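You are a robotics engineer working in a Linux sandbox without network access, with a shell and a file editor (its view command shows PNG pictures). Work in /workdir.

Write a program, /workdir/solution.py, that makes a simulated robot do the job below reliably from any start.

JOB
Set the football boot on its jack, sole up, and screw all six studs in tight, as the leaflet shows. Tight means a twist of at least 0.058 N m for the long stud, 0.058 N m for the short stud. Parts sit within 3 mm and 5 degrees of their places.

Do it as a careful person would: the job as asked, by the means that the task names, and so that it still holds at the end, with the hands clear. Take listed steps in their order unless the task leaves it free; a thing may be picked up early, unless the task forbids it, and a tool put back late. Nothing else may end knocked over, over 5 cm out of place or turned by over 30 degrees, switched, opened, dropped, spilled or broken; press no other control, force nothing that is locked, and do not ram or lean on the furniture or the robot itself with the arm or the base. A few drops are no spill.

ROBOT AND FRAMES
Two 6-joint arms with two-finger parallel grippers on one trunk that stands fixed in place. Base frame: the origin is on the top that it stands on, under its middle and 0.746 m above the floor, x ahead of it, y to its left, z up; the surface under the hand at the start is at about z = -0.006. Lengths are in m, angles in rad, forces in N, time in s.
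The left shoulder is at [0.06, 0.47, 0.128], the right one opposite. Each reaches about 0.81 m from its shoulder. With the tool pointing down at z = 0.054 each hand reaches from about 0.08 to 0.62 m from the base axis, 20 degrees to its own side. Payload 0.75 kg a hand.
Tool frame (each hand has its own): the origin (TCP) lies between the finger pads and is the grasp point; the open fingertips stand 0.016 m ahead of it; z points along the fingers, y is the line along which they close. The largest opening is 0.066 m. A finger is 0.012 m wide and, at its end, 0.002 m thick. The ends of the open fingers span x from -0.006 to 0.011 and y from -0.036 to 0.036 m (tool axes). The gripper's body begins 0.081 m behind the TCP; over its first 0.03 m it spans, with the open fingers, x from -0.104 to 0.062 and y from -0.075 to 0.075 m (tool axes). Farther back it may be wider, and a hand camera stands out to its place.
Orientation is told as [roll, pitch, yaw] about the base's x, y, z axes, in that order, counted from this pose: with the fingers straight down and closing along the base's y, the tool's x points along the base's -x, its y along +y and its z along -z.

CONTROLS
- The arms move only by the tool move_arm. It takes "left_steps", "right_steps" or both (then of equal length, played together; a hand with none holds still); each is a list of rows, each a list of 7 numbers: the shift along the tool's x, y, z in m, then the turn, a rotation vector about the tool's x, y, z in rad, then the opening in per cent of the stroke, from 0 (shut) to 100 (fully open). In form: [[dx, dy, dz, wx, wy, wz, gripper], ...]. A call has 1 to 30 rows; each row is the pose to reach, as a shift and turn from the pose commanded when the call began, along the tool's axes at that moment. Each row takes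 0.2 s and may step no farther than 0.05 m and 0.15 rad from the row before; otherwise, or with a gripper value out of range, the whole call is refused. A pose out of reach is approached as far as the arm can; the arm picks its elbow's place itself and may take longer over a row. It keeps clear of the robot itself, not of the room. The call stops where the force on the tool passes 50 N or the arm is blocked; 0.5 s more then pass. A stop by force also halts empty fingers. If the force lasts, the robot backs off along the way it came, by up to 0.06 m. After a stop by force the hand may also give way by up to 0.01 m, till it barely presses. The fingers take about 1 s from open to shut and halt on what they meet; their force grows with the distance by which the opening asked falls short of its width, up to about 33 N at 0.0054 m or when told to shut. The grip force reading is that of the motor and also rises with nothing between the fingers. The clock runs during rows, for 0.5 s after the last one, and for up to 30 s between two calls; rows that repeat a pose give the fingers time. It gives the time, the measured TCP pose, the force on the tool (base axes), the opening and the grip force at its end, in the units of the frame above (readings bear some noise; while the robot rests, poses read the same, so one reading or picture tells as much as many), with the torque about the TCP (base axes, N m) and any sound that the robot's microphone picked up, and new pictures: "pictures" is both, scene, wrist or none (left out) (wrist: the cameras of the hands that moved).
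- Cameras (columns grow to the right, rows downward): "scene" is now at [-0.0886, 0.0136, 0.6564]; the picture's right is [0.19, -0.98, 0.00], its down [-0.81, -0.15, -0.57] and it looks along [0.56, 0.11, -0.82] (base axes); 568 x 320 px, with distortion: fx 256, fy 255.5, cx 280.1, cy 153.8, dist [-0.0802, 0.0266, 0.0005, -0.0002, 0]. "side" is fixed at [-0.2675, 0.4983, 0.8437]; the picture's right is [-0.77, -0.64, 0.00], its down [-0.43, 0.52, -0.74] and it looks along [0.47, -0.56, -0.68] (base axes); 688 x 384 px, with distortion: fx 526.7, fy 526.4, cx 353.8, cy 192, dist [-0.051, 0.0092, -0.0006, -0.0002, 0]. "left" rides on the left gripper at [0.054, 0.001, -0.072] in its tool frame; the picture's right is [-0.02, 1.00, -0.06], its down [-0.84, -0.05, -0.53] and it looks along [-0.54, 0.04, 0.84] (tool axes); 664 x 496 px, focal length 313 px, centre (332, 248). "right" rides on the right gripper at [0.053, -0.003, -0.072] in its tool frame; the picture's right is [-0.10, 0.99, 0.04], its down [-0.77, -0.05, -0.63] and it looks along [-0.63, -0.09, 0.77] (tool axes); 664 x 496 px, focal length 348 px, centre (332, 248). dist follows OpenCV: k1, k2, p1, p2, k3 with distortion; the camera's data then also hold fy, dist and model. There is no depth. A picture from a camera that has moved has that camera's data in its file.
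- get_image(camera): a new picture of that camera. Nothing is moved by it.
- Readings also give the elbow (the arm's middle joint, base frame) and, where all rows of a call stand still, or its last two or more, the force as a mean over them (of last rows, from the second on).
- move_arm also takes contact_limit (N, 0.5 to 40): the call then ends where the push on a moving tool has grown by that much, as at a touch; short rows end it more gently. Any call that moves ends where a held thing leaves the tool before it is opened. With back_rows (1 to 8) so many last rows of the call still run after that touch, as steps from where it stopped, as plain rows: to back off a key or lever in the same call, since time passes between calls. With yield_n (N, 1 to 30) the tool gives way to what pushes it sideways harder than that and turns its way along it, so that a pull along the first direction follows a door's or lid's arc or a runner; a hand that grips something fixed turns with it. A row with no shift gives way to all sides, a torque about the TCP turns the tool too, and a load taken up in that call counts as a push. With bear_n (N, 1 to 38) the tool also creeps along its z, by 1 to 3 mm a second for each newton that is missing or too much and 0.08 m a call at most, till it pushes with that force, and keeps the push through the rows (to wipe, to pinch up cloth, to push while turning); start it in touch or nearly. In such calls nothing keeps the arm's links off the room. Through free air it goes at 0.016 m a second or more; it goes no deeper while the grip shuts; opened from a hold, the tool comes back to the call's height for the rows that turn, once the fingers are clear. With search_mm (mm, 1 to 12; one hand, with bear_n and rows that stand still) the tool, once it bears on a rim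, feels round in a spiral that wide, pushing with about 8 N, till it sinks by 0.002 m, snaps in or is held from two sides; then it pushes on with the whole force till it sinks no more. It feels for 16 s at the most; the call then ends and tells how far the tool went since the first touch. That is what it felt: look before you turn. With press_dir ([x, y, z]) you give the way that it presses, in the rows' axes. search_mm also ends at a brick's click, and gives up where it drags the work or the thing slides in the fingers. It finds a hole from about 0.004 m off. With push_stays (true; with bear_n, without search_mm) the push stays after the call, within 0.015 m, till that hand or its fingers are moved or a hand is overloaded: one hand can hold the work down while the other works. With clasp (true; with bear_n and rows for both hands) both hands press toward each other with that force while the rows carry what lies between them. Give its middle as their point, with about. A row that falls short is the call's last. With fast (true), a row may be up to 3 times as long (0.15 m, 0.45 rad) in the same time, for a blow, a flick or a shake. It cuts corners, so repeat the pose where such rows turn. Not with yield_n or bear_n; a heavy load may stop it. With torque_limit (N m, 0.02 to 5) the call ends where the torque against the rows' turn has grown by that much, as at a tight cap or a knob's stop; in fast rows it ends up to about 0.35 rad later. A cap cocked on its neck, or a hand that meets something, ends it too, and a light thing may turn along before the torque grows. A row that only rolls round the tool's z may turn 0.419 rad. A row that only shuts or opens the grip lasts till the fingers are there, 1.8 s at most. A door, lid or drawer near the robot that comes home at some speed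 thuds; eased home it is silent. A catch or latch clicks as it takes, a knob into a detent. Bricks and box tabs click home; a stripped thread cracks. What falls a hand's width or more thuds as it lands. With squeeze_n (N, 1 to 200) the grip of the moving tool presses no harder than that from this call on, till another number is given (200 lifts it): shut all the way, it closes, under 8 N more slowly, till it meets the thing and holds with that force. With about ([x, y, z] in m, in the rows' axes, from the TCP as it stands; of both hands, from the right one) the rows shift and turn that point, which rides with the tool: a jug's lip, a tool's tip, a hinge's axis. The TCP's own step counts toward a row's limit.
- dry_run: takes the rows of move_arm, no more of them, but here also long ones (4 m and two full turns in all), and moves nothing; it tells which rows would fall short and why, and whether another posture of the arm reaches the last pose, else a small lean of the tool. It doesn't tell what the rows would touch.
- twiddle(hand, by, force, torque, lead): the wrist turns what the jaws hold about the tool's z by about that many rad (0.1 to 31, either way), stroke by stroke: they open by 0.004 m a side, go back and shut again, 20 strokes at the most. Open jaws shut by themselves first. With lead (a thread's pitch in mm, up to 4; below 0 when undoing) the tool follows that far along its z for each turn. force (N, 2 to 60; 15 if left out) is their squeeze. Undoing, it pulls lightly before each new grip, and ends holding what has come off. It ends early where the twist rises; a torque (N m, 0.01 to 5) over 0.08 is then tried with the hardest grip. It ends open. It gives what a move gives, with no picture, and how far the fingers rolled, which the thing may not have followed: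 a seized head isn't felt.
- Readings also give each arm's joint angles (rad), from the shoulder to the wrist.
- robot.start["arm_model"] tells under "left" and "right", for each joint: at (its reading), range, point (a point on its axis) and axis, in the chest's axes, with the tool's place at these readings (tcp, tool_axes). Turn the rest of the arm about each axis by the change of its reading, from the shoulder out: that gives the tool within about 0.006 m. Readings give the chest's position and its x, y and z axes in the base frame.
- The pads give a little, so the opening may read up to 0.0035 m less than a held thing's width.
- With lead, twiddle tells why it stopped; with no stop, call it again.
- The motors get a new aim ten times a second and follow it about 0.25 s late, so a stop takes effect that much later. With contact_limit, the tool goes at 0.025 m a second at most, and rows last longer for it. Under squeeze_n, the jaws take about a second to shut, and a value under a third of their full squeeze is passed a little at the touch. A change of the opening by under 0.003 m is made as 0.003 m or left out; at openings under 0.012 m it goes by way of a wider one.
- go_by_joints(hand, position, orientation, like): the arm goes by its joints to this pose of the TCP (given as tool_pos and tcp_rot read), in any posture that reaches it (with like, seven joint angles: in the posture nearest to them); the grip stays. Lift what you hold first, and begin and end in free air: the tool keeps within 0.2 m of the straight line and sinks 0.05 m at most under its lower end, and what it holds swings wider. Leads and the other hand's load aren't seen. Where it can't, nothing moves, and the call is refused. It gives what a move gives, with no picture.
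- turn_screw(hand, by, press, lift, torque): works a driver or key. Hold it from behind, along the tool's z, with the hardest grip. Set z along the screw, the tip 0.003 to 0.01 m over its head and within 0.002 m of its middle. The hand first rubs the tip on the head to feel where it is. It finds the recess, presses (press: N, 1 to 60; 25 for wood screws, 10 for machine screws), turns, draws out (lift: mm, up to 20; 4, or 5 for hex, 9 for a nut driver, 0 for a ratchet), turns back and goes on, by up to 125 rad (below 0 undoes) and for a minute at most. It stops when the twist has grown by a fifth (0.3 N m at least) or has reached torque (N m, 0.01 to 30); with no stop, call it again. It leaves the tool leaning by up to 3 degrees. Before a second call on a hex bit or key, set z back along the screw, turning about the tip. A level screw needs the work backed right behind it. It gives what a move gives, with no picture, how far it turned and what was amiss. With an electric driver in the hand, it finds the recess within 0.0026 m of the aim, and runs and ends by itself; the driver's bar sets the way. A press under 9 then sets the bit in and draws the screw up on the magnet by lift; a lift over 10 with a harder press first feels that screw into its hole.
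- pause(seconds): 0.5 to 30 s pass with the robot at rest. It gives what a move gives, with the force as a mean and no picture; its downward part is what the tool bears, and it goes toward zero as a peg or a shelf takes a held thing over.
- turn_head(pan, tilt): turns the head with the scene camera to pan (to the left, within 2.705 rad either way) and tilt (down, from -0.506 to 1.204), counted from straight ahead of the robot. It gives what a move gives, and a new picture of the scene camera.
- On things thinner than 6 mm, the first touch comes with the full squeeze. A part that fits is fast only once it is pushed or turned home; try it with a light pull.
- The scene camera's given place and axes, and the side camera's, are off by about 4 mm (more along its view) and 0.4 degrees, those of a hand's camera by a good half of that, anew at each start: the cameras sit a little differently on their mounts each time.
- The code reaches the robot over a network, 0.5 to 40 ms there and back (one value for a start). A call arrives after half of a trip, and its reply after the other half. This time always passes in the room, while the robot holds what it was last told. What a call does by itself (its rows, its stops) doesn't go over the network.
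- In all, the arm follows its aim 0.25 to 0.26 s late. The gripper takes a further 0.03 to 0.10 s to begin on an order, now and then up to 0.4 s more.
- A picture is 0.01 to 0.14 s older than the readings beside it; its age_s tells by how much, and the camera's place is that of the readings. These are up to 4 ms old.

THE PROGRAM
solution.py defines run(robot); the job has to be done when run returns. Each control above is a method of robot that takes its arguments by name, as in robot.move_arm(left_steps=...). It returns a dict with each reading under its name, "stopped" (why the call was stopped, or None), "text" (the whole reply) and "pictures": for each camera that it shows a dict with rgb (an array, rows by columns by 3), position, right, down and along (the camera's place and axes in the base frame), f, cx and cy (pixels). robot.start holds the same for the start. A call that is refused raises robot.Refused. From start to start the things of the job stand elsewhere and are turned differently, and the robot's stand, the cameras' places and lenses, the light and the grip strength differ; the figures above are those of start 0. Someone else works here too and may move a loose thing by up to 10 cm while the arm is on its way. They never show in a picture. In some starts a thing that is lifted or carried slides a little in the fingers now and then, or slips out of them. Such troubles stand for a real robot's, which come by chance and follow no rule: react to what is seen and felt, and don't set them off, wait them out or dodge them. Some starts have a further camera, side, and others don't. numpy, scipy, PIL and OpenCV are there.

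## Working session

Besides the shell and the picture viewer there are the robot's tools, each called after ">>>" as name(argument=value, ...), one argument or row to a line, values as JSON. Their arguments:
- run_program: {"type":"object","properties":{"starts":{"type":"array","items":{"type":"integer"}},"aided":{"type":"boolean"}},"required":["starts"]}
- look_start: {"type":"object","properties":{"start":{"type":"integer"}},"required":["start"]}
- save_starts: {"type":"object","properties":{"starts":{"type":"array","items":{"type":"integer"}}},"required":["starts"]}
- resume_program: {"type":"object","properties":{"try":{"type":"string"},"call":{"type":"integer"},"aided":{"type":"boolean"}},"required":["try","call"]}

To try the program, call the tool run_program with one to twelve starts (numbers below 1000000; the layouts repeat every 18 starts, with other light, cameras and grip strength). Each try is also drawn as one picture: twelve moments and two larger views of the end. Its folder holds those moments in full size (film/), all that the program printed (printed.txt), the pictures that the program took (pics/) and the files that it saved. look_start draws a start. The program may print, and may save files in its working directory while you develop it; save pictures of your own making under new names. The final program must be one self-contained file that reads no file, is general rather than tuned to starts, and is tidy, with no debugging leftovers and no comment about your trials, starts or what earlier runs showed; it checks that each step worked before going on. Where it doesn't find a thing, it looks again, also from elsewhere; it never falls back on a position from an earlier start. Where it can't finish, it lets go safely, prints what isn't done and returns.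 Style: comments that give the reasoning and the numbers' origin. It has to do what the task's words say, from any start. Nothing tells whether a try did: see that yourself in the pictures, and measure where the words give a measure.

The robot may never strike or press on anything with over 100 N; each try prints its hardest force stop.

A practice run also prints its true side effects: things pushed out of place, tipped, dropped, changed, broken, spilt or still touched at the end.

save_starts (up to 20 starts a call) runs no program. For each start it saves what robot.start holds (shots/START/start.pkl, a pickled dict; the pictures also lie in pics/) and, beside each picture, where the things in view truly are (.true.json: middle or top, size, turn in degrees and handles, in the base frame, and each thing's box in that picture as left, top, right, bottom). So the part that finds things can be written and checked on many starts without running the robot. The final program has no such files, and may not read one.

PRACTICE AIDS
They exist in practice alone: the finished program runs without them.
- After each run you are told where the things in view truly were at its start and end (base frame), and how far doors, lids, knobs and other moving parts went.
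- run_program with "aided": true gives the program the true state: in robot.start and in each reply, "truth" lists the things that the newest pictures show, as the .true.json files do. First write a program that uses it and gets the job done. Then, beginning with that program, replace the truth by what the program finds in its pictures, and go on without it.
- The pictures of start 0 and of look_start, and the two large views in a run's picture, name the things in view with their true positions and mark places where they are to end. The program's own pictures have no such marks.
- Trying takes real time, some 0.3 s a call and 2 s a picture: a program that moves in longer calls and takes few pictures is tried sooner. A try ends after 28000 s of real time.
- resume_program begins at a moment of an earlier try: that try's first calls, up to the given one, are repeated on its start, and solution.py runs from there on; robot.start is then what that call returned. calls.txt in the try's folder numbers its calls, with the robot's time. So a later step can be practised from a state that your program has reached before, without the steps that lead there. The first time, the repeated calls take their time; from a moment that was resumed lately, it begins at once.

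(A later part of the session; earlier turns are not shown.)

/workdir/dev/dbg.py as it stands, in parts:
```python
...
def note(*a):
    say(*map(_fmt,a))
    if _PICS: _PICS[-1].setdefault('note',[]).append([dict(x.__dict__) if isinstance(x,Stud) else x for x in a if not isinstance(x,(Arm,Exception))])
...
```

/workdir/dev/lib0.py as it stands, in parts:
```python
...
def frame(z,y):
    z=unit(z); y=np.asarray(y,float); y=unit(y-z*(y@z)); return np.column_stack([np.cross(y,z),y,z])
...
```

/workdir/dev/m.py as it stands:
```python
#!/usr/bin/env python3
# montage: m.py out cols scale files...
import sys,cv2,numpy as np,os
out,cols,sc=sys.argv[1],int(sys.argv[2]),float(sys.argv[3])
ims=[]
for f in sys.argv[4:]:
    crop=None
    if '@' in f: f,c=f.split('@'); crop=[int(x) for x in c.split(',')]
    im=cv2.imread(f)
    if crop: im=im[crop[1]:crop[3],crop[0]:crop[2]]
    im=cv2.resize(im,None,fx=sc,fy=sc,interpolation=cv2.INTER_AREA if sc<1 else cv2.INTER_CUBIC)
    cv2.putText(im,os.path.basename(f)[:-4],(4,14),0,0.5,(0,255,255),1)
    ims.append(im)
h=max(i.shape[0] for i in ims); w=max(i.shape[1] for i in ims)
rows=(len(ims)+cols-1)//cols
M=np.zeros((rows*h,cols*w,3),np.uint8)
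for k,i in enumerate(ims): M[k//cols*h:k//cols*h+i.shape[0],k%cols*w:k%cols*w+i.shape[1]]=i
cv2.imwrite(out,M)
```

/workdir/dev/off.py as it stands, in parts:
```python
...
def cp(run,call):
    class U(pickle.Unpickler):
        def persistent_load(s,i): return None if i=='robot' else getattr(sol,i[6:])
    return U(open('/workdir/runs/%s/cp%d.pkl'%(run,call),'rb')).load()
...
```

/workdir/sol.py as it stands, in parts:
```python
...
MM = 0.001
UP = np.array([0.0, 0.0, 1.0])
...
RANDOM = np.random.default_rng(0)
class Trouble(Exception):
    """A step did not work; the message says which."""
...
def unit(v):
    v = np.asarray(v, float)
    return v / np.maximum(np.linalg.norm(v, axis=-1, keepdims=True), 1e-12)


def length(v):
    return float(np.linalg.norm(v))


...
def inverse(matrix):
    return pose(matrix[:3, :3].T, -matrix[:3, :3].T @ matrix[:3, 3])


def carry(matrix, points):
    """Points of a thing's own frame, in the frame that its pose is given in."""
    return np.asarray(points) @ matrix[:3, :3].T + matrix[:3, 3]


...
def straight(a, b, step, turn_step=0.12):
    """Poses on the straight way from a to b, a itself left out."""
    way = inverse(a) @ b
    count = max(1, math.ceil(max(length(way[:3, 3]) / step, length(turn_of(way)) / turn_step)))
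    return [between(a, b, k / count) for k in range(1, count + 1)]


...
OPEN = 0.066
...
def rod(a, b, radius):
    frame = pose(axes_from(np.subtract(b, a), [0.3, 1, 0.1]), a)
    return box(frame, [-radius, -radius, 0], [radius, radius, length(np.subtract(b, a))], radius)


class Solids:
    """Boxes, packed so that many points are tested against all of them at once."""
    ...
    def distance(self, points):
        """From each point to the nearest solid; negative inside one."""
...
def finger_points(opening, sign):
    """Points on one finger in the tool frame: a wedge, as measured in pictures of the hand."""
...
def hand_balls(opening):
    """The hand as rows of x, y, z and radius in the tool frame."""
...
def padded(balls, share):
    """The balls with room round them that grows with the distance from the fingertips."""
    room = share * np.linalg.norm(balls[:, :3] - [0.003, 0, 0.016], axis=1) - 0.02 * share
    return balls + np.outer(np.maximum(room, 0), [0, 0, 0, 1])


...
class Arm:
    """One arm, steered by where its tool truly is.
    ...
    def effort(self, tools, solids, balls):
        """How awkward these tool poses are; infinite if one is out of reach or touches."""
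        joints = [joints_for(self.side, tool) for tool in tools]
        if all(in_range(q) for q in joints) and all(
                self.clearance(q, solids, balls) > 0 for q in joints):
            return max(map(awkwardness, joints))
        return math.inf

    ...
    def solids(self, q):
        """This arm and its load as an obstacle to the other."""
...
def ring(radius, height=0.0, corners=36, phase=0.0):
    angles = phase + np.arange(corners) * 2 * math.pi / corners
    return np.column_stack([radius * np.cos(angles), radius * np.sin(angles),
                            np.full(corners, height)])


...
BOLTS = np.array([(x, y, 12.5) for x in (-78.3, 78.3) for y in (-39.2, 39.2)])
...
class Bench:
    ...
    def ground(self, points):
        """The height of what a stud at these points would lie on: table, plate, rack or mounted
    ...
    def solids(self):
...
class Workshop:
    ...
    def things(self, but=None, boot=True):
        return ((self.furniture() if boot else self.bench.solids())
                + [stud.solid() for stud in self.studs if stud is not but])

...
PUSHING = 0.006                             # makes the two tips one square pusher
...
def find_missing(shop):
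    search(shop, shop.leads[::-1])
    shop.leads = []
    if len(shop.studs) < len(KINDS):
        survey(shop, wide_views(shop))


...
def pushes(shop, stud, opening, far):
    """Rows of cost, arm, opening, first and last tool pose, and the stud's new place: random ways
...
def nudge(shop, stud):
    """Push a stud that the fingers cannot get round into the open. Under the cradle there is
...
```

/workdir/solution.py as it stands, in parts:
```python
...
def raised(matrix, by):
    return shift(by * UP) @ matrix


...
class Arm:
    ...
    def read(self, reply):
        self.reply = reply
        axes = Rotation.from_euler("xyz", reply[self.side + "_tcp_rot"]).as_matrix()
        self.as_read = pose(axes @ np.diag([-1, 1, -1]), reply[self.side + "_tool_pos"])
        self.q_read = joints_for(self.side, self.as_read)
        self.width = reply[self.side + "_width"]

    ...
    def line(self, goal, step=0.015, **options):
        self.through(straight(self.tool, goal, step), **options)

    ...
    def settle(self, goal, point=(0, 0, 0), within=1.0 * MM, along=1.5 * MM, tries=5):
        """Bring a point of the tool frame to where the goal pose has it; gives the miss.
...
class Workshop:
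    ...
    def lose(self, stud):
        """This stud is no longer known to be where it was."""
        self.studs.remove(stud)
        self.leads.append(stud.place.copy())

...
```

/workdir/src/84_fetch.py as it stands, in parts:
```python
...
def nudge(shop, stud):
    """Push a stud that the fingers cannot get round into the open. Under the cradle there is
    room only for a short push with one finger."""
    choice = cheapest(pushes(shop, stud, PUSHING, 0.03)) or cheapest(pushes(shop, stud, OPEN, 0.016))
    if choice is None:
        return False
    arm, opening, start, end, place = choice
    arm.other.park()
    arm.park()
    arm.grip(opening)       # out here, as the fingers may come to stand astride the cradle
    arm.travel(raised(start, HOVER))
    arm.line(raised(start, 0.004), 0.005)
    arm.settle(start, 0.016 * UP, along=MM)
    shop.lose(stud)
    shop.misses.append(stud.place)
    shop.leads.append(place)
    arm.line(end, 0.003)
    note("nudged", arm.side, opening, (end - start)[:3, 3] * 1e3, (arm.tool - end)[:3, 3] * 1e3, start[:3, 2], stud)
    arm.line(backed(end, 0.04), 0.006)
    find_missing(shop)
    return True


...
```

```bash
cd /workdir && cat dev/t81.py; sed -n 1,14p src/40_bench.py; sed -n 140,152p src/40_bench.py; grep -n -A32 "^def box" src/10_geometry.py | cut -c1-130; cat build.sh; grep -n -A14 "^def cp" dev/off.py; nproc; ls dev | grep -E "^t(8|9)[0-9]" | tr '\n' ' '
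```

```text
from off import *
import time
def pe(arm, tool, solids, hand):
    cost = arm.effort([raised(tool, by) for by in (0, HOVER / 2, HOVER)], solids, padded(hand, 0.04))
    if cost < math.inf:
        roomy = moved_balls(tool, padded(hand, 0.09))
        cost += sum(0.7 * np.any(solids.distance(roomy[:, :3] + aside) < roomy[:, 3]) for aside in ring(3 * MM, MM, 8))
    return cost
def pushes2(shop, stud, count, opening, back=True, reach=0.03):
    others, everything = Solids(shop.things(but=stud)), Solids(shop.things())
    hand=hand_balls(opening)
    balls = padded(hand, 0.06) + [0, 0, 0, 1.2 * MM]
    around = np.vstack([ring(radius, 0, 12) for radius in (0.012, 0.02, 0.03)])
    for way in ring(1):
        track = stud.place + np.outer(np.linspace(0, reach, 7), way)
        gaps = others.distance(track)
        cramped = np.mean(others.distance(track[-1] + around) < 0.004)
        for _ in range(count if gaps.min() > gaps[0] - MM else 0):
            height, aside, lean = RANDOM.uniform([-0.006, -0.003, 0], [0.0045, 0.003, 1.1])
            k=RANDOM.integers(4) if opening<.01 else RANDOM.choice([1,3])
            axes = (turn(lean ** 2 * RANDOM.choice(ring(1))) @ axes_from(-UP, way) @ rot_z(k * math.pi / 2))
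            tool = pose(axes, stud.place + height * UP + aside * np.cross(UP, way))
            y=0 if opening<.01 else RANDOM.choice([-1,1])*(opening/2+MM)
            start, end = (shift(by * way) @ tool @ shift([-0.003, -y, -0.016]) for by in (-0.02, reach-0.012))
            cost = 8 * cramped + 100 * (height + abs(aside)) + lean ** 2
            for arm in shop.arms:
                if arm.effort([start] + straight(start, end, 0.005) + [backed(end, HOVER) if back else raised(end,HOVER)], others, balls) < math.inf:
                    yield cost + pe(arm, start, everything, hand), arm, start, end, track[-1]
if __name__=='__main__':
    w=cp('060_start221',132); b=w.bench
    s=min(w.studs,key=lambda s:length(s.place-[.26,.027,.02]))
    for op in (PUSHING,OPEN):
      for k in range(2):
        t=time.time(); P=list(pushes2(w,s,160,op)); print(op,len(P),time.time()-t)
        for p in sorted(P,key=itemgetter(0))[:3]: print('  ',p[0],p[1].side,(p[3]-p[2])[:3,3]@b.jack[:3,:3]*1e3,p[2][:3,2]@b.jack[:3,:3])
# ------------------------------------------------------------ jack and rack
# Sizes are in mm, measured in calibrated pictures of a set whose rack holes are 49 mm apart.
# Jack, rack, boot and studs share one scale, which is found with the calibration.
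# The jack's frame: on the table under the middle of its plate, x toward the toe cradle.

PLATE, RACK = (93.2, 53.8, 9.8), (47.3, 71.7, 15.7)     # half length, half width, height
BOLTS = np.array([(x, y, 12.5) for x in (-78.3, 78.3) for y in (-39.2, 39.2)])
RACK_HOLES = np.array([(x, y, RACK[2]) for x in (-24.5, 24.5) for y in (-49, 0, 49)])
PIN = np.array([-46.7, 1.0, 48.3])                  # the pin's tip
SEAT = 31.0                                         # height of the shoulder under the pin
APART = 0.19                                        # m: jack and rack are fixed in one line
# The leaflet, in m: an A3 sheet that leans back from its lower edge.
SHEET = np.array([(0, -0.21, 0), (0, 0.21, 0), (0.134, 0.21, 0.265), (0.134, -0.21, 0.265)])

                 (jack, (50, 33, 62), (63, 40, 101), 0)]
        cone = jack @ shift(PIN * [1, 1, 0] * mm)
        parts += [(cone, (-radius, -radius, 0), (radius, radius, top), radius)
                  for radius, top in ((20, 15), (17, 22), (14, SEAT), (4, PIN[2]))]
        return solids + [box(frame, np.array(low) * mm, np.array(high) * mm, rounding * mm)
                         for frame, low, high, rounding in parts]

    def find_roughly(self, view):
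        """Jack and rack in the head's picture: a dark slab with a wooden one beside it."""
        table = table_colour(view)
        wood = woodiness(view)
        dark = np.clip(2 * np.log((table[1] + 8) / (view.rgb[..., 1] + 8.0)), -0.5, 1)
        dark *= (1 - wood) * ~is_blue(view.rgb)
160:def box(frame, low, high, rounding=0.0):
161-    """A solid between two corners in a frame, its upright edges rounded by this radius."""
162-    low, high = np.array(low, float), np.array(high, float)
163-    return frame @ shift((low + high) / 2), (high - low) / 2, rounding
164-
165-
166-def rod(a, b, radius):
167-    frame = pose(axes_from(np.subtract(b, a), [0.3, 1, 0.1]), a)
168-    return box(frame, [-radius, -radius, 0], [radius, radius, length(np.subtract(b, a))], radius)
169-
170-
171-class Solids:
172-    """Boxes, packed so that many points are tested against all of them at once."""
173-
174-    def __init__(self, boxes):
175-        backs = np.array([inverse(frame) for frame, _, _ in boxes])
176-        self.axes, self.offsets = backs[:, :3, :3], backs[:, :3, 3:]
177-        self.halves = np.array([half for _, half, _ in boxes])[:, :, None]
178-        self.roundings = np.array([rounding for _, _, rounding in boxes])[:, None]
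179-
180-    def local(self, points):
181-        return self.axes @ np.reshape(points, (-1, 3)).T + self.offsets
182-
183-    def distance(self, points):
184-        """From each point to the nearest solid; negative inside one."""
185-        x, y, z = (np.abs(self.local(points)) - self.halves).transpose(1, 0, 2)
186-        x, y = x + self.roundings, y + self.roundings
187-        flat = np.where((x > 0) & (y > 0), np.sqrt(x * x + y * y), np.maximum(x, y))
188-        flat -= self.roundings
189-        out = np.where((flat > 0) & (z > 0), np.sqrt(flat * flat + z * z), np.maximum(flat, z))
190-        return out.min(0)
191-
192-    def hide(self, eye, points):
#!/bin/bash
cd /workdir; cat src/[0-9]*.py > sol.py; cat sol.py "$@" > solution.py; python3 -m py_compile solution.py
46:def cp(run,call):
47-    class U(pickle.Unpickler):
48-        def persistent_load(s,i): return None if i=='robot' else getattr(sol,i[6:])
49-    return U(open('/workdir/runs/%s/cp%d.pkl'%(run,call),'rb')).load()
50-def put(arm,tool):
51-    q=joints_for(arm.side,tool); arm.q_read=q-Arm.joint_error(q-arm.errors[:6],arm.errors)
52-def studs_of(S): 
53-    out=[]
54-    for d in S:
55-        s=Stud(d['kind'],d['frame'],d['mm']); s.__dict__.update(d); out.append(s)
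56-    return out
2
t80.py t81.py t82.py t83.py t84.py t85.py t86.py t87.py t88.py t89.py t90.py 
```

```bash
cd /workdir && cat src/[0-9]*.py > sol.py && cat > dev/t91.py <<'E'
from off import *
import sys,time
w=cp('060_start221',132); b=w.bench; mm=b.mm
s=min(w.studs,key=lambda s:length(s.place-[.26,.027,.02]))
bolts=Solids([rod(p-0.01*UP,p,5.5*mm) for p in carry(b.jack,BOLTS*mm)])
z=(inverse(b.jack)@s.frame)[2,3]
places=[(53,19),(56,-29),(62,-30),(62,20),(74,-6),(75,15),(75,-22),(56,-40)]
for x,y in places[int(sys.argv[1])::2]:
    s.frame[:3,3]=carry(b.jack,[x*mm,y*mm,z])
    for op,far in ((PUSHING,.03),(OPEN,.016)):
        P=sorted([p for p in pushes(w,s,op,far) if p[0]<math.inf],key=itemgetter(0))
        balls=padded(hand_balls(op),0.06)+[0,0,0,1.2*MM]
        ok=[p[1].effort([p[3]]+straight(p[3],p[4],.005),bolts,balls)<math.inf for p in P]
        print((x,y),op,len(P),'clear of bolts',sum(ok),'best clear',ok[:1],[round(p[0],1) for p in P[:1]],[round(p[0],1) for p,o in zip(P,ok) if o][:1],flush=True)
        if sum(ok): break
E
cd dev && (timeout 550 python3 t91.py 0 & timeout 550 python3 t91.py 1; wait)
```

```text
(56, -29) 0.006 0 clear of bolts 0 best clear [] [] []
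(53, 19) 0.006 3 clear of bolts 3 best clear [True] [np.float64(1.5)] [np.float64(1.5)]
(56, -29) 0.066 16 clear of bolts 16 best clear [True] [np.float64(1.0)] [np.float64(1.0)]
(62, -30) 0.006 0 clear of bolts 0 best clear [] [] []
(62, 20) 0.006 2 clear of bolts 2 best clear [True] [np.float64(1.8)] [np.float64(1.8)]
(62, -30) 0.066 27 clear of bolts 25 best clear [True] [np.float64(1.6)] [np.float64(1.6)]
(74, -6) 0.006 28 clear of bolts 28 best clear [True] [np.float64(0.8)] [np.float64(0.8)]
(75, 15) 0.006 59 clear of bolts 49 best clear [True] [np.float64(1.0)] [np.float64(1.0)]
(75, -22) 0.006 45 clear of bolts 34 best clear [True] [np.float64(0.7)] [np.float64(0.7)]
(56, -40) 0.006 2 clear of bolts 2 best clear [True] [np.float64(1.7)] [np.float64(1.7)]
```

```bash
cd /workdir
python3 - <<'E'
p='/workdir/src/84_fetch.py'
s=open(p).read()
old='''    arm.settle(start, 0.016 * UP, along=MM)
    shop.lose(stud)
'''
new='''    sag = arm.sag.copy()
    short = -arm.settle(start, 0.016 * UP, along=MM)[2]
    note("before push", short * 1e3, arm)
    if short > 0.7 * MM:    # the tip has come down on something and would dig in there
        arm.sag, end = sag, raised(end, short + MM)
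        arm.line(raised(start, short + MM))
    shop.lose(stud)
'''
assert s.count(old)==1
open(p,'w').write(s.replace(old,new))
E
sed -n 1,200p dev/dbg.py | grep -n -A22 "def run\|^_run\|_real" | head -60; cat dev/e52.py
```

```text
61:_run=run
62:def run(robot):
63-    try: _run(Spy(robot))
64-    except Exception: say(traceback.format_exc()); print(traceback.format_exc()[-300:])
65-    dump(_W[0])
def over(arm, stud, height):
    hinge = unit(np.cross(stud.place - SHOULDER[arm.side], UP))
    lean=(0.035,0.07)[stud.socket%2]
    return raised(backed(pose(turn(lean * hinge) @ stud.frame[:3, :3] * [1, -1, -1], stud.place), 0.016),height)
```

```bash
cd /workdir && cat > dev/e60.py <<'E'
_pushes=pushes; _settle=Arm.settle; MODE={}
def pushes(shop, stud, opening, far):
    if opening!=MODE['op']: return
    for cost,arm,op,start,end,place in _pushes(shop,stud,opening,far):
        way=unit((end-start)[:3,3])
        low=carry(start,hand_balls(op)[:,:3])[:,2].min()-shop.bench.ground(stud.place)
        by=0 if MODE['dig'] is None else -low-MODE['dig']*MM
        if MODE['dig'] is not None: cost+=5*abs(start[:3,2]@way-0.4)
        yield cost,arm,op,raised(start,by),raised(end,by),place
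def settle(self,*a,**k):
    miss=_settle(self,*a,**k)
    if MODE: MODE['short']=-miss[2]*1e3; MODE['fz']=self.reply[self.side+'_wrist_force'][2]
    return miss*0 if MODE.get('off') else miss
Arm.settle=settle
def work(shop):
    find_missing(shop)
    for k,(dig,off,op) in enumerate([(None,0,PUSHING),(None,0,OPEN),(2,0,PUSHING),(2,0,OPEN),(4,0,OPEN),(3,1,OPEN)]):
        find_missing(shop)
        free=[s for s in shop.studs if shop.bench.ground(s.place)<=shop.bench.table]
        stud=max(free,key=lambda s:Solids(shop.things(but=s)).distance(s.place+ring(.04,0,12)).mean())
        MODE.update(dig=dig,off=off,op=op); was=stud.place.copy()
        try: r=nudge(shop,stud); r='moved %.0f'%(1e3*min(length(s.place-was) for s in shop.studs))
        except Trouble as t: r=str(t)[:50]
        print(dig,'off' if off else 'on',op,'short %.1f fz %.0f'%(MODE.get('short',99),MODE.get('fz',99)),r)
        MODE.clear()
    raise Trouble('test over')
E
./build.sh dev/dbg.py dev/e60.py
```

```text
(no output)
```

>>> run_program(
  starts=[271,10,17,21],
  aided=true,
)

```text
start 271: the program ran to its end; ended at 464 s after 132 calls; force stops 0; side effects: none; picture: runs/076_start271/film.png
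truly, at the start (base frame, m): football boot middle [0.365, 0.205, 0.028], turned 166.0 degrees; long stud middle [0.23, -0.145, -0.003], turned 159.0 degrees; long stud middle [0.444, 0.109, -0.003], turned 175.0 degrees; short stud middle [0.306, 0.016, 0.007], turned 74.0 degrees; short stud middle [0.21, -0.217, -0.003], turned 19.0 degrees; short stud middle [0.223, -0.004, -0.003], turned -59.0 degrees; short stud middle [0.475, 0.043, -0.003], turned 160.0 degrees; leaflet middle [0.605, 0.038, 0.123], turned -91.0 degrees
truly, at the end (base frame, m): football boot middle [0.365, 0.205, 0.028], turned 166.0 degrees; long stud middle [0.23, -0.145, -0.003], turned 159.0 degrees; long stud middle [0.437, 0.13, -0.003], turned 179.0 degrees; short stud middle [0.306, 0.016, 0.007], turned 74.0 degrees; short stud middle [0.231, -0.265, -0.003], turned 19.0 degrees; short stud middle [0.245, 0.016, -0.003], turned -53.0 degrees; short stud middle [0.475, 0.043, -0.003], turned 160.0 degrees
None on 0.006 short 0.9 fz -3 moved 31
None on 0.066 short 0.8 fz -4 moved 16
2 on 0.006 short 0.8 fz 6 moved 31
2 on 0.066 short 2.1 fz 8 moved 15
4 on 0.066 short 2.7 fz 19 moved 13
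3 off 0.066 short 2.6 fz 20 moved 15
Not done, because test over: the boot is not on its jack, and 6 studs are not tight.

start 10: the program ran to its end; ended at 549 s after 162 calls; force stops 0; side effects: none; picture: runs/076_start10/film.png
truly, at the start (base frame, m): football boot middle [0.219, 0.256, 0.033], turned -104.0 degrees; long stud middle [0.378, -0.231, 0.001], turned 82.0 degrees; long stud middle [0.285, -0.225, 0.001], turned 105.0 degrees; short stud middle [0.405, 0.096, 0.001], turned -136.0 degrees; short stud middle [0.398, -0.054, 0.001], turned -13.0 degrees; short stud middle [0.281, 0.056, 0.01], turned -9.0 degrees; short stud middle [0.207, -0.093, 0.001], turned -161.0 degrees; leaflet middle [0.581, 0.027, 0.126], turned -90.0 degrees
truly, at the end (base frame, m): football boot middle [0.219, 0.256, 0.033], turned -104.0 degrees; long stud middle [0.378, -0.231, 0.001], turned 82.0 degrees; long stud middle [0.285, -0.225, 0.001], turned 105.0 degrees; short stud middle [0.446, 0.086, 0.001], turned -132.0 degrees; short stud middle [0.394, -0.016, 0.001], turned -23.0 degrees; short stud middle [0.317, -0.002, 0.01], turned -18.0 degrees; short stud middle [0.207, -0.093, 0.001], turned -161.0 degrees
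None on 0.006 short -0.4 fz 3 moved 31
None on 0.066 short -0.2 fz 3 moved 16
2 on 0.006 short 2.8 fz 12 moved 31
2 on 0.066 short 2.6 fz 13 moved 12
4 on 0.066 short 4.5 fz 12 moved 10
3 off 0.066 short 3.8 fz 13 moved 13
Not done, because test over: the boot is not on its jack, and 6 studs are not tight.

start 17: the program ran to its end; ended at 473 s after 130 calls; force stops 0; side effects: none; picture: runs/076_start17/film.png
truly, at the start (base frame, m): football boot middle [0.173, 0.209, 0.033], turned -134.0 degrees; long stud middle [0.094, -0.102, 0.001], turned 89.0 degrees; long stud middle [0.127, -0.245, 0.001], turned -179.0 degrees; short stud middle [0.372, 0.034, 0.001], turned 112.0 degrees; short stud middle [0.091, -0.159, 0.001], turned -101.0 degrees; short stud middle [0.163, 0.009, 0.001], turned 109.0 degrees; short stud middle [0.161, -0.268, 0.001], turned -127.0 degrees
truly, at the end (base frame, m): football boot middle [0.173, 0.209, 0.033], turned -134.0 degrees; long stud middle [0.077, -0.133, 0.001], turned 85.0 degrees; long stud middle [0.127, -0.245, 0.001], turned -179.0 degrees; short stud middle [0.372, 0.034, 0.001], turned 112.0 degrees; short stud middle [0.038, -0.164, 0.001], turned -122.0 degrees; short stud middle [0.163, 0.009, 0.001], turned 109.0 degrees; short stud middle [0.161, -0.268, 0.001], turned -127.0 degrees
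None on 0.006 short -0.1 fz 2 moved 32
None on 0.066 short -0.9 fz 1 moved 18
2 on 0.006 short 2.8 fz 23 moved 31
2 on 0.066 short 1.8 fz 17 moved 15
4 on 0.066 short 3.3 fz 29 moved 9
3 off 0.066 short 2.8 fz 16 moved 13
Not done, because test over: the boot is not on its jack, and 6 studs are not tight.

start 21: the program ran to its end; ended at 449 s after 124 calls; force stops 0; side effects: none; picture: runs/076_start21/film.png
truly, at the start (base frame, m): football boot middle [0.241, 0.068, 0.035], turned -172.0 degrees; long stud middle [0.208, -0.017, 0.004], turned 18.0 degrees; long stud middle [0.294, -0.23, 0.004], turned 125.0 degrees; short stud middle [0.348, -0.078, 0.004], turned -94.0 degrees; short stud middle [0.35, -0.211, 0.004], turned -153.0 degrees; short stud middle [0.343, -0.126, 0.004], turned -113.0 degrees; short stud middle [0.125, -0.242, 0.004], turned 139.0 degrees; leaflet middle [0.551, -0.174, 0.129], turned -99.0 degrees
truly, at the end (base frame, m): football boot middle [0.241, 0.068, 0.035], turned -172.0 degrees; long stud middle [0.208, -0.017, 0.004], turned 18.0 degrees; long stud middle [0.294, -0.23, 0.004], turned 125.0 degrees; short stud middle [0.348, -0.078, 0.004], turned -94.0 degrees; short stud middle [0.379, -0.291, 0.004], turned -50.0 degrees; short stud middle [0.343, -0.126, 0.004], turned -113.0 degrees; short stud middle [0.125, -0.242, 0.004], turned 139.0 degrees; leaflet middle [0.551, -0.174, 0.129], turned -99.0 degrees
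None on 0.006 short -0.8 fz 3 moved 31
None on 0.066 short 0.6 fz 3 moved 13
2 on 0.006 short 1.4 fz 13 moved 31
2 on 0.066 short 1.2 fz 9 moved 12
4 on 0.066 short 3.0 fz 16 moved 13
3 off 0.066 short 2.3 fz 19 moved 17
Not done, because test over: the boot is not on its jack, and 6 studs are not tight.
```

```bash
cd /workdir && ls runs/076_start271 | grep cp; cat > dev/t92.py <<'E'
from off import *
import glob,re
c=int(re.findall(r'cp(\d+)',glob.glob('/workdir/runs/076_start271/cp*.pkl')[0])[0])
w=cp('076_start271',c); b=w.bench; mm=b.mm; a=[a for a in w.arms if a.side=='right'][0]
np.set_printoptions(precision=1,suppress=True)
print('scale',mm*1e3)
for p,r in (([0.3058,-0.0129,0.0253],[-0.414,0.023,2.868]),([0.3071,-0.0121,0.0244],[-0.361,0.014,2.861])):
    a.read({'right_tool_pos':p,'right_tcp_rot':r,'right_width':.066})
    T=inverse(b.jack)@a.tool
    print('y axis',T[:3,1]*100,'z axis',T[:3,2]*100)
    for sg in (1,-1):
        P=finger_points(OPEN,sg); d=Solids(b.solids()).distance(carry(a.tool,P))
        print(sg,(carry(T,P[[0,1,4,5]])/mm).tolist().__repr__()[:0],carry(T,P[[0,4]])/mm,'gap of upper finger',d[18:].min()*1e3)
    bolts=Solids([rod(q-0.01*UP,q,5.5*mm) for q in carry(b.jack,BOLTS*mm)])
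    print('gap to bolt',bolts.distance(carry(a.tool,hand_balls(OPEN)[:,:3])).min()*1e3)
E
cd dev && python3 t92.py; cd ..; rm -f dev/v.png; python3 dev/m.py dev/v.png 2 3.5 runs/074_start271/pics/141_right.png@310,170,490,290 $(ls runs/075_start271/pics/*right.png)@310,170,490,290
```

```text
cp47.pkl
scale 0.9420737242873443
y axis [ 82.8 -31.5 -46.3] z axis [-43.6  15.6 -88.6]
1  [[ 70.8 -42.5  14.1]
 [ 74.5 -32.9  14. ]] gap of upper finger 8.672190222733276
-1  [[ 12.8 -20.4  46.5]
 [ 16.4 -10.8  46.4]] gap of upper finger 16.717865907338656
gap to bolt 0.37087885140651194
y axis [ 84.7 -33.1 -41.6] z axis [-39.4  13.4 -90.9]
1  [[ 70.7 -42.6  14. ]
 [ 74.4 -33.   13.8]] gap of upper finger 8.918150972266389
-1  [[ 11.4 -19.4  43.1]
 [ 15.1  -9.8  42.9]] gap of upper finger 19.97170528144964
gap to bolt 0.35464564993881376
```

View /workdir/dev/v.png

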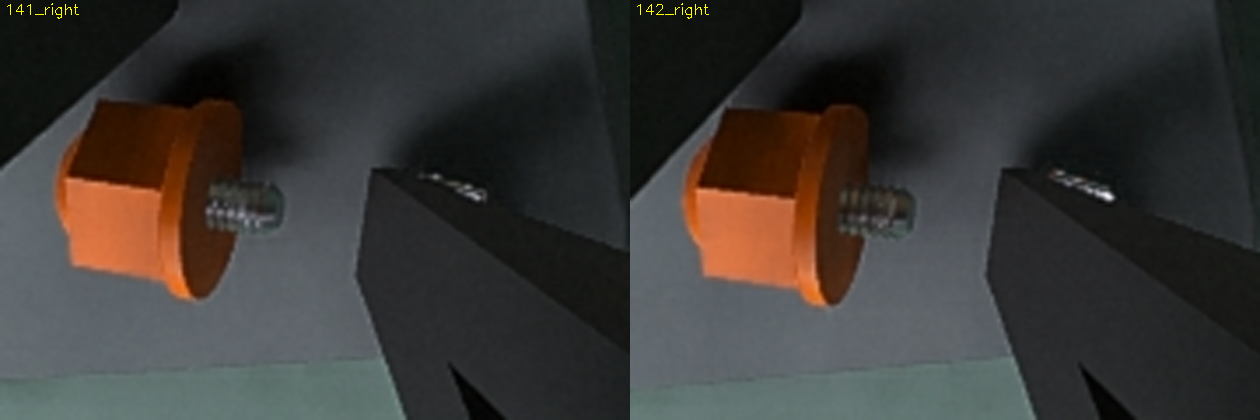

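```bash
cd /workdir && python3 - <<'E'
p='/workdir/src/84_fetch.py'
s=open(p).read()
def sub(old,new):
    global s
    assert s.count(old)==1,old
    s=s.replace(old,new)
sub('''    if short > 0.7 * MM:    # the tip has come down on something and would dig in there
''','''    if short > MM:          # the tip has come down on something and would drag or jam there
''')
sub('''    others, everything = Solids(shop.things(but=stud)), Solids(shop.things())
''','''    # The bolts stand only 3 mm proud of the plate, but the tips pass lower than that.
    bolts = [rod(top - 0.01 * UP, top, 5.5 * stud.mm) for top in carry(shop.bench.jack, BOLTS * stud.mm)]
    others, everything = Solids(shop.things(but=stud) + bolts), Solids(shop.things() + bolts)
''')
open(p,'w').write(s)
E
./build.sh dev/dbg.py; cat > dev/t93.py <<'E'
from off import *
import sys,time
w=cp('076_start271',47); b=w.bench; mm=b.mm
s=min(w.studs,key=lambda s:length(s.place-[.306,.016,.007]))
off=s.place-[.306,.016,.007]
for k in range(int(sys.argv[1])): RANDOM.uniform()
s.frame[:3,3]=np.array([.304,-.014,.007])+off; print(carry(inverse(b.jack),s.place)/mm)
for k in range(3):
    for op,far in ((PUSHING,.03),(OPEN,.016)):
        P=sorted([p for p in pushes(w,s,op,far) if p[0]<math.inf],key=itemgetter(0))
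        print(op,len(P),[(round(float(p[0]),1),p[1].side,np.round(carry(inverse(b.jack),p[5])/mm)[:2].tolist()) for p in P[:2]],flush=True)
        if P: break
E
cd dev && (timeout 550 python3 t93.py 0 & timeout 550 python3 t93.py 1; wait)
```

```text
[ 56.28 -30.82  17.2 ]
0.006 1 [(2.3, 'right', [26.0, -41.0])]
[ 56.28 -30.82  17.2 ]
0.006 1 [(4.2, 'right', [36.0, -55.0])]
0.006 0 []
0.006 1 [(5.7, 'right', [32.0, -51.0])]
0.066 44 [(1.7, 'right', [39.0, -31.0]), (1.8, 'left', [73.0, -28.0])]
0.006 0 []
0.006 2 [(2.3, 'right', [84.0, -15.0]), (2.4, 'left', [84.0, -15.0])]
0.066 33 [(1.4, 'left', [71.0, -22.0]), (1.8, 'right', [45.0, -44.0])]
```

>>> run_program(
  starts=[276,277,278,279,280,281,282,283,284,285,286,289],
)

```text
start 276: the program ran to its end; ended at 1370 s after 857 calls; force stops 0; side effects: none; picture: runs/077_start276/film.png
truly, at the start (base frame, m): football boot middle [0.233, 0.288, 0.029], turned -157.0 degrees; long stud middle [0.306, -0.076, -0.002], turned -85.0 degrees; long stud middle [0.189, 0.12, -0.002], turned 96.0 degrees; short stud middle [0.417, -0.075, -0.002], turned 46.0 degrees; short stud middle [0.151, -0.025, -0.002], turned 93.0 degrees; short stud middle [0.312, 0.138, -0.001], turned -172.0 degrees; short stud middle [0.291, 0.024, 0.007], turned 60.0 degrees; leaflet middle [0.576, -0.009, 0.124], turned -94.0 degrees
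truly, at the end (base frame, m): football boot middle [0.274, 0.045, 0.058], turned -97.0 degrees; long stud middle [0.269, 0.106, 0.102], turned -14.0 degrees; long stud middle [0.301, 0.103, 0.102], turned 169.0 degrees; short stud middle [0.247, -0.01, 0.1], turned 107.0 degrees; short stud middle [0.285, -0.015, 0.1], turned 96.0 degrees; short stud middle [0.293, 0.027, 0.1], turned 134.0 degrees; short stud middle [0.255, 0.032, 0.1], turned -48.0 degrees
Done: the boot sits on its jack and all six studs are tight.

start 277: the program ran to its end; ended at 1468 s after 880 calls; force stops 0; side effects: none; picture: runs/077_start277/film.png
truly, at the start (base frame, m): football boot middle [0.287, 0.248, 0.032], turned -110.0 degrees; long stud middle [0.265, -0.012, 0.001], turned -67.0 degrees; long stud middle [0.237, 0.04, 0.001], turned 105.0 degrees; short stud middle [0.224, -0.047, 0.001], turned -122.0 degrees; short stud middle [0.47, -0.179, 0.001], turned 62.0 degrees; short stud middle [0.286, 0.102, 0.01], turned 49.0 degrees; short stud middle [0.483, -0.114, 0.001], turned -61.0 degrees; leaflet middle [0.612, 0.174, 0.126], turned -80.0 degrees
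truly, at the end (base frame, m): football boot middle [0.318, 0.059, 0.061], turned -83.0 degrees; long stud middle [0.299, 0.118, 0.105], turned -23.0 degrees; long stud middle [0.331, 0.121, 0.105], turned -155.0 degrees; short stud middle [0.302, 0.042, 0.103], turned -54.0 degrees; short stud middle [0.304, -0.001, 0.102], turned 82.0 degrees; short stud middle [0.341, 0.046, 0.103], turned 161.0 degrees; short stud middle [0.342, 0.004, 0.102], turned 71.0 degrees
Done: the boot sits on its jack and all six studs are tight.

start 278: the program ran to its end; ended at 1477 s after 878 calls; force stops 0; side effects: none; picture: runs/077_start278/film.png
truly, at the start (base frame, m): football boot middle [0.276, 0.222, 0.037], turned -154.0 degrees; long stud middle [0.194, -0.173, 0.005], turned 167.0 degrees; long stud middle [0.287, -0.052, 0.015], turned -51.0 degrees; short stud middle [0.308, -0.163, 0.005], turned 40.0 degrees; short stud middle [0.368, -0.079, 0.005], turned 149.0 degrees; short stud middle [0.229, 0.08, 0.005], turned 148.0 degrees; short stud middle [0.291, -0.323, 0.005], turned 81.0 degrees; leaflet middle [0.532, -0.184, 0.131], turned -98.0 degrees
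truly, at the end (base frame, m): football boot middle [0.29, -0.025, 0.066], turned -98.0 degrees; long stud middle [0.286, 0.037, 0.111], turned 149.0 degrees; long stud middle [0.319, 0.033, 0.111], turned 34.0 degrees; short stud middle [0.27, -0.038, 0.108], turned 150.0 degrees; short stud middle [0.261, -0.08, 0.108], turned 92.0 degrees; short stud middle [0.309, -0.043, 0.109], turned 44.0 degrees; short stud middle [0.3, -0.086, 0.108], turned -111.0 degrees; leaflet middle [0.532, -0.184, 0.131], turned -98.0 degrees
Done: the boot sits on its jack and all six studs are tight.

start 279: the program ran to its end; ended at 1388 s after 846 calls; force stops 0; side effects: none; picture: runs/077_start279/film.png
truly, at the start (base frame, m): football boot middle [0.226, 0.215, 0.039], turned -118.0 degrees; long stud middle [0.277, -0.036, 0.016], turned 35.0 degrees; long stud middle [0.282, -0.301, 0.006], turned 55.0 degrees; short stud middle [0.344, -0.071, 0.016], turned 7.0 degrees; short stud middle [0.315, -0.12, 0.006], turned -107.0 degrees; short stud middle [0.247, 0.047, 0.016], turned 64.0 degrees; short stud middle [0.234, -0.223, 0.006], turned 134.0 degrees; leaflet middle [0.524, 0.059, 0.132], turned -60.0 degrees
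truly, at the end (base frame, m): football boot middle [0.274, -0.023, 0.069], turned -77.0 degrees; long stud middle [0.247, 0.036, 0.115], turned -167.0 degrees; long stud middle [0.28, 0.044, 0.115], turned 105.0 degrees; short stud middle [0.265, -0.086, 0.112], turned 123.0 degrees; short stud middle [0.259, -0.042, 0.112], turned -39.0 degrees; short stud middle [0.299, -0.033, 0.113], turned -149.0 degrees; short stud middle [0.305, -0.077, 0.112], turned 109.0 degrees
Done: the boot sits on its jack and all six studs are tight.

start 280: the program ran to its end; ended at 1356 s after 837 calls; force stops 0; side effects: none; picture: runs/077_start280/film.png
truly, at the start (base frame, m): football boot middle [0.219, 0.255, 0.033], turned -104.0 degrees; long stud middle [0.378, -0.231, 0.001], turned 82.0 degrees; long stud middle [0.285, -0.225, 0.001], turned 105.0 degrees; short stud middle [0.405, 0.096, 0.001], turned -136.0 degrees; short stud middle [0.398, -0.055, 0.001], turned -13.0 degrees; short stud middle [0.281, 0.055, 0.01], turned -9.0 degrees; short stud middle [0.207, -0.093, 0.001], turned -161.0 degrees; leaflet middle [0.581, 0.027, 0.126], turned -90.0 degrees
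truly, at the end (base frame, m): football boot middle [0.282, 0.037, 0.064], turned -91.0 degrees; long stud middle [0.27, 0.101, 0.11], turned 145.0 degrees; long stud middle [0.304, 0.1, 0.11], turned -161.0 degrees; short stud middle [0.304, 0.021, 0.108], turned -9.0 degrees; short stud middle [0.259, -0.024, 0.108], turned 134.0 degrees; short stud middle [0.264, 0.021, 0.108], turned 135.0 degrees; short stud middle [0.3, -0.024, 0.108], turned -99.0 degrees
Done: the boot sits on its jack and all six studs are tight.

start 281: the program ran to its end; ended at 1474 s after 884 calls; force stops 0; side effects: none; picture: runs/077_start281/film.png
truly, at the start (base frame, m): football boot middle [0.359, 0.169, 0.03], turned 176.0 degrees; long stud middle [0.336, -0.126, -0.001], turned 157.0 degrees; long stud middle [0.253, -0.013, 0.008], turned 175.0 degrees; short stud middle [0.357, -0.234, -0.001], turned 121.0 degrees; short stud middle [0.155, 0.024, -0.001], turned 52.0 degrees; short stud middle [0.247, -0.091, 0.008], turned -151.0 degrees; short stud middle [0.106, -0.209, -0.001], turned -177.0 degrees; leaflet middle [0.522, -0.101, 0.124], turned -100.0 degrees
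truly, at the end (base frame, m): football boot middle [0.254, -0.022, 0.06], turned -99.0 degrees; long stud middle [0.284, 0.036, 0.105], turned 108.0 degrees; long stud middle [0.252, 0.041, 0.105], turned 175.0 degrees; short stud middle [0.224, -0.076, 0.102], turned 82.0 degrees; short stud middle [0.234, -0.034, 0.102], turned -56.0 degrees; short stud middle [0.263, -0.082, 0.102], turned 33.0 degrees; short stud middle [0.273, -0.04, 0.102], turned 39.0 degrees
Done: the boot sits on its jack and all six studs are tight.

start 282: the program ran to its end; ended at 1434 s after 906 calls; force stops 0; side effects: none; picture: runs/077_start282/film.png
truly, at the start (base frame, m): football boot middle [0.208, 0.14, 0.034], turned -138.0 degrees; long stud middle [0.213, -0.08, 0.002], turned 7.0 degrees; long stud middle [0.369, -0.038, 0.002], turned 11.0 degrees; short stud middle [0.281, -0.045, 0.011], turned -5.0 degrees; short stud middle [0.271, 0.007, 0.011], turned 113.0 degrees; short stud middle [0.38, -0.176, 0.002], turned -93.0 degrees; short stud middle [0.188, -0.14, 0.002], turned -96.0 degrees; leaflet middle [0.529, 0.082, 0.127], turned -71.0 degrees
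truly, at the end (base frame, m): football boot middle [0.264, -0.014, 0.064], turned -83.0 degrees; long stud middle [0.277, 0.051, 0.109], turned 138.0 degrees; long stud middle [0.243, 0.046, 0.11], turned 161.0 degrees; short stud middle [0.288, -0.027, 0.107], turned -2.0 degrees; short stud middle [0.25, -0.076, 0.107], turned 73.0 degrees; short stud middle [0.29, -0.071, 0.107], turned -104.0 degrees; short stud middle [0.248, -0.032, 0.107], turned 142.0 degrees
Done: the boot sits on its jack and all six studs are tight.

start 283: the program ran to its end; ended at 5301 s after 2292 calls; force stops 0; side effects: none; picture: runs/077_start283/film.png
truly, at the start (base frame, m): football boot middle [0.363, 0.158, 0.034], turned -167.0 degrees; long stud middle [0.28, 0.068, 0.002], turned -93.0 degrees; long stud middle [0.175, 0.052, 0.002], turned -126.0 degrees; short stud middle [0.333, -0.101, 0.002], turned 142.0 degrees; short stud middle [0.117, -0.195, 0.002], turned -161.0 degrees; short stud middle [0.396, -0.045, 0.002], turned -58.0 degrees; short stud middle [0.388, 0.037, 0.002], turned -30.0 degrees; leaflet middle [0.537, -0.117, 0.128], turned -99.0 degrees
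truly, at the end (base frame, m): football boot middle [0.257, -0.033, 0.065], turned -103.0 degrees; long stud middle [0.258, 0.031, 0.11], turned 55.0 degrees; long stud middle [0.291, 0.023, 0.116], turned -68.0 degrees; short stud middle [0.223, -0.087, 0.108], turned -150.0 degrees; short stud middle [0.262, -0.095, 0.108], turned -94.0 degrees; short stud middle [0.275, -0.053, 0.108], turned -85.0 degrees; short stud middle [0.236, -0.045, 0.108], turned -58.0 degrees
Not done, because no long stud lies within reach: the boot is on its jack, and 1 studs are not tight.

start 284: the program ran to its end; ended at 1505 s after 903 calls; force stops 0; side effects: none; picture: runs/077_start284/film.png
truly, at the start (base frame, m): football boot middle [0.236, 0.244, 0.035], turned 175.0 degrees; long stud middle [0.315, -0.022, 0.003], turned 5.0 degrees; long stud middle [0.193, -0.117, 0.003], turned 5.0 degrees; short stud middle [0.254, -0.109, 0.003], turned -33.0 degrees; short stud middle [0.373, -0.169, 0.003], turned -127.0 degrees; short stud middle [0.175, -0.015, 0.003], turned -41.0 degrees; short stud middle [0.268, 0.1, 0.003], turned 23.0 degrees; leaflet middle [0.524, -0.055, 0.128], turned -95.0 degrees
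truly, at the end (base frame, m): football boot middle [0.239, -0.001, 0.066], turned -97.0 degrees; long stud middle [0.268, 0.06, 0.113], turned -29.0 degrees; long stud middle [0.234, 0.064, 0.113], turned 129.0 degrees; short stud middle [0.209, -0.059, 0.11], turned -97.0 degrees; short stud middle [0.25, -0.064, 0.11], turned -117.0 degrees; short stud middle [0.259, -0.019, 0.11], turned -13.0 degrees; short stud middle [0.218, -0.014, 0.11], turned -159.0 degrees
Done: the boot sits on its jack and all six studs are tight.

start 285: the program ran to its end; ended at 1460 s after 885 calls; force stops 0; side effects: none; picture: runs/077_start285/film.png
truly, at the start (base frame, m): football boot middle [0.155, 0.234, 0.038], turned -175.0 degrees; long stud middle [0.184, -0.168, 0.006], turned -51.0 degrees; long stud middle [0.414, -0.069, 0.006], turned 37.0 degrees; short stud middle [0.228, -0.29, 0.006], turned 100.0 degrees; short stud middle [0.269, 0.0, 0.016], turned -180.0 degrees; short stud middle [0.336, 0.09, 0.006], turned -157.0 degrees; short stud middle [0.221, -0.112, 0.006], turned 48.0 degrees; leaflet middle [0.532, 0.055, 0.131], turned -84.0 degrees
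truly, at the end (base frame, m): football boot middle [0.247, 0.025, 0.069], turned -83.0 degrees; long stud middle [0.227, 0.086, 0.115], turned 107.0 degrees; long stud middle [0.26, 0.09, 0.115], turned -96.0 degrees; short stud middle [0.274, -0.033, 0.113], turned -145.0 degrees; short stud middle [0.272, 0.012, 0.113], turned -119.0 degrees; short stud middle [0.231, 0.007, 0.113], turned 77.0 degrees; short stud middle [0.233, -0.038, 0.112], turned -132.0 degrees
Done: the boot sits on its jack and all six studs are tight.

start 286: the program ran to its end; ended at 1409 s after 848 calls; force stops 0; side effects: none; picture: runs/077_start286/film.png
truly, at the start (base frame, m): football boot middle [0.265, 0.266, 0.036], turned -132.0 degrees; long stud middle [0.223, 0.044, 0.005], turned -34.0 degrees; long stud middle [0.171, -0.087, 0.005], turned 53.0 degrees; short stud middle [0.434, -0.137, 0.005], turned -119.0 degrees; short stud middle [0.276, 0.085, 0.014], turned 164.0 degrees; short stud middle [0.421, 0.127, 0.005], turned -69.0 degrees; short stud middle [0.33, -0.224, 0.005], turned 38.0 degrees; leaflet middle [0.605, 0.098, 0.13], turned -87.0 degrees
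truly, at the end (base frame, m): football boot middle [0.291, 0.079, 0.066], turned -88.0 degrees; long stud middle [0.309, 0.142, 0.111], turned -5.0 degrees; long stud middle [0.276, 0.141, 0.111], turned 167.0 degrees; short stud middle [0.312, 0.022, 0.108], turned -102.0 degrees; short stud middle [0.313, 0.065, 0.109], turned -4.0 degrees; short stud middle [0.274, 0.063, 0.109], turned 128.0 degrees; short stud middle [0.272, 0.02, 0.108], turned 159.0 degrees
Done: the boot sits on its jack and all six studs are tight.

start 289: the program ran to its end; ended at 1346 s after 840 calls; force stops 0; side effects: none; picture: runs/077_start289/film.png
truly, at the start (base frame, m): football boot middle [0.365, 0.205, 0.028], turned 166.0 degrees; long stud middle [0.23, -0.145, -0.003], turned 159.0 degrees; long stud middle [0.444, 0.109, -0.003], turned 175.0 degrees; short stud middle [0.306, 0.016, 0.007], turned 74.0 degrees; short stud middle [0.21, -0.217, -0.003], turned 19.0 degrees; short stud middle [0.223, -0.004, -0.003], turned -59.0 degrees; short stud middle [0.475, 0.043, -0.003], turned 160.0 degrees; leaflet middle [0.605, 0.038, 0.123], turned -91.0 degrees
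truly, at the end (base frame, m): football boot middle [0.327, 0.041, 0.058], turned -92.0 degrees; long stud middle [0.317, 0.102, 0.102], turned -120.0 degrees; long stud middle [0.349, 0.101, 0.102], turned 32.0 degrees; short stud middle [0.348, 0.026, 0.099], turned 91.0 degrees; short stud middle [0.344, -0.017, 0.099], turned -18.0 degrees; short stud middle [0.305, -0.016, 0.099], turned -171.0 degrees; short stud middle [0.31, 0.027, 0.099], turned 175.0 degrees
Done: the boot sits on its jack and all six studs are tight.
```

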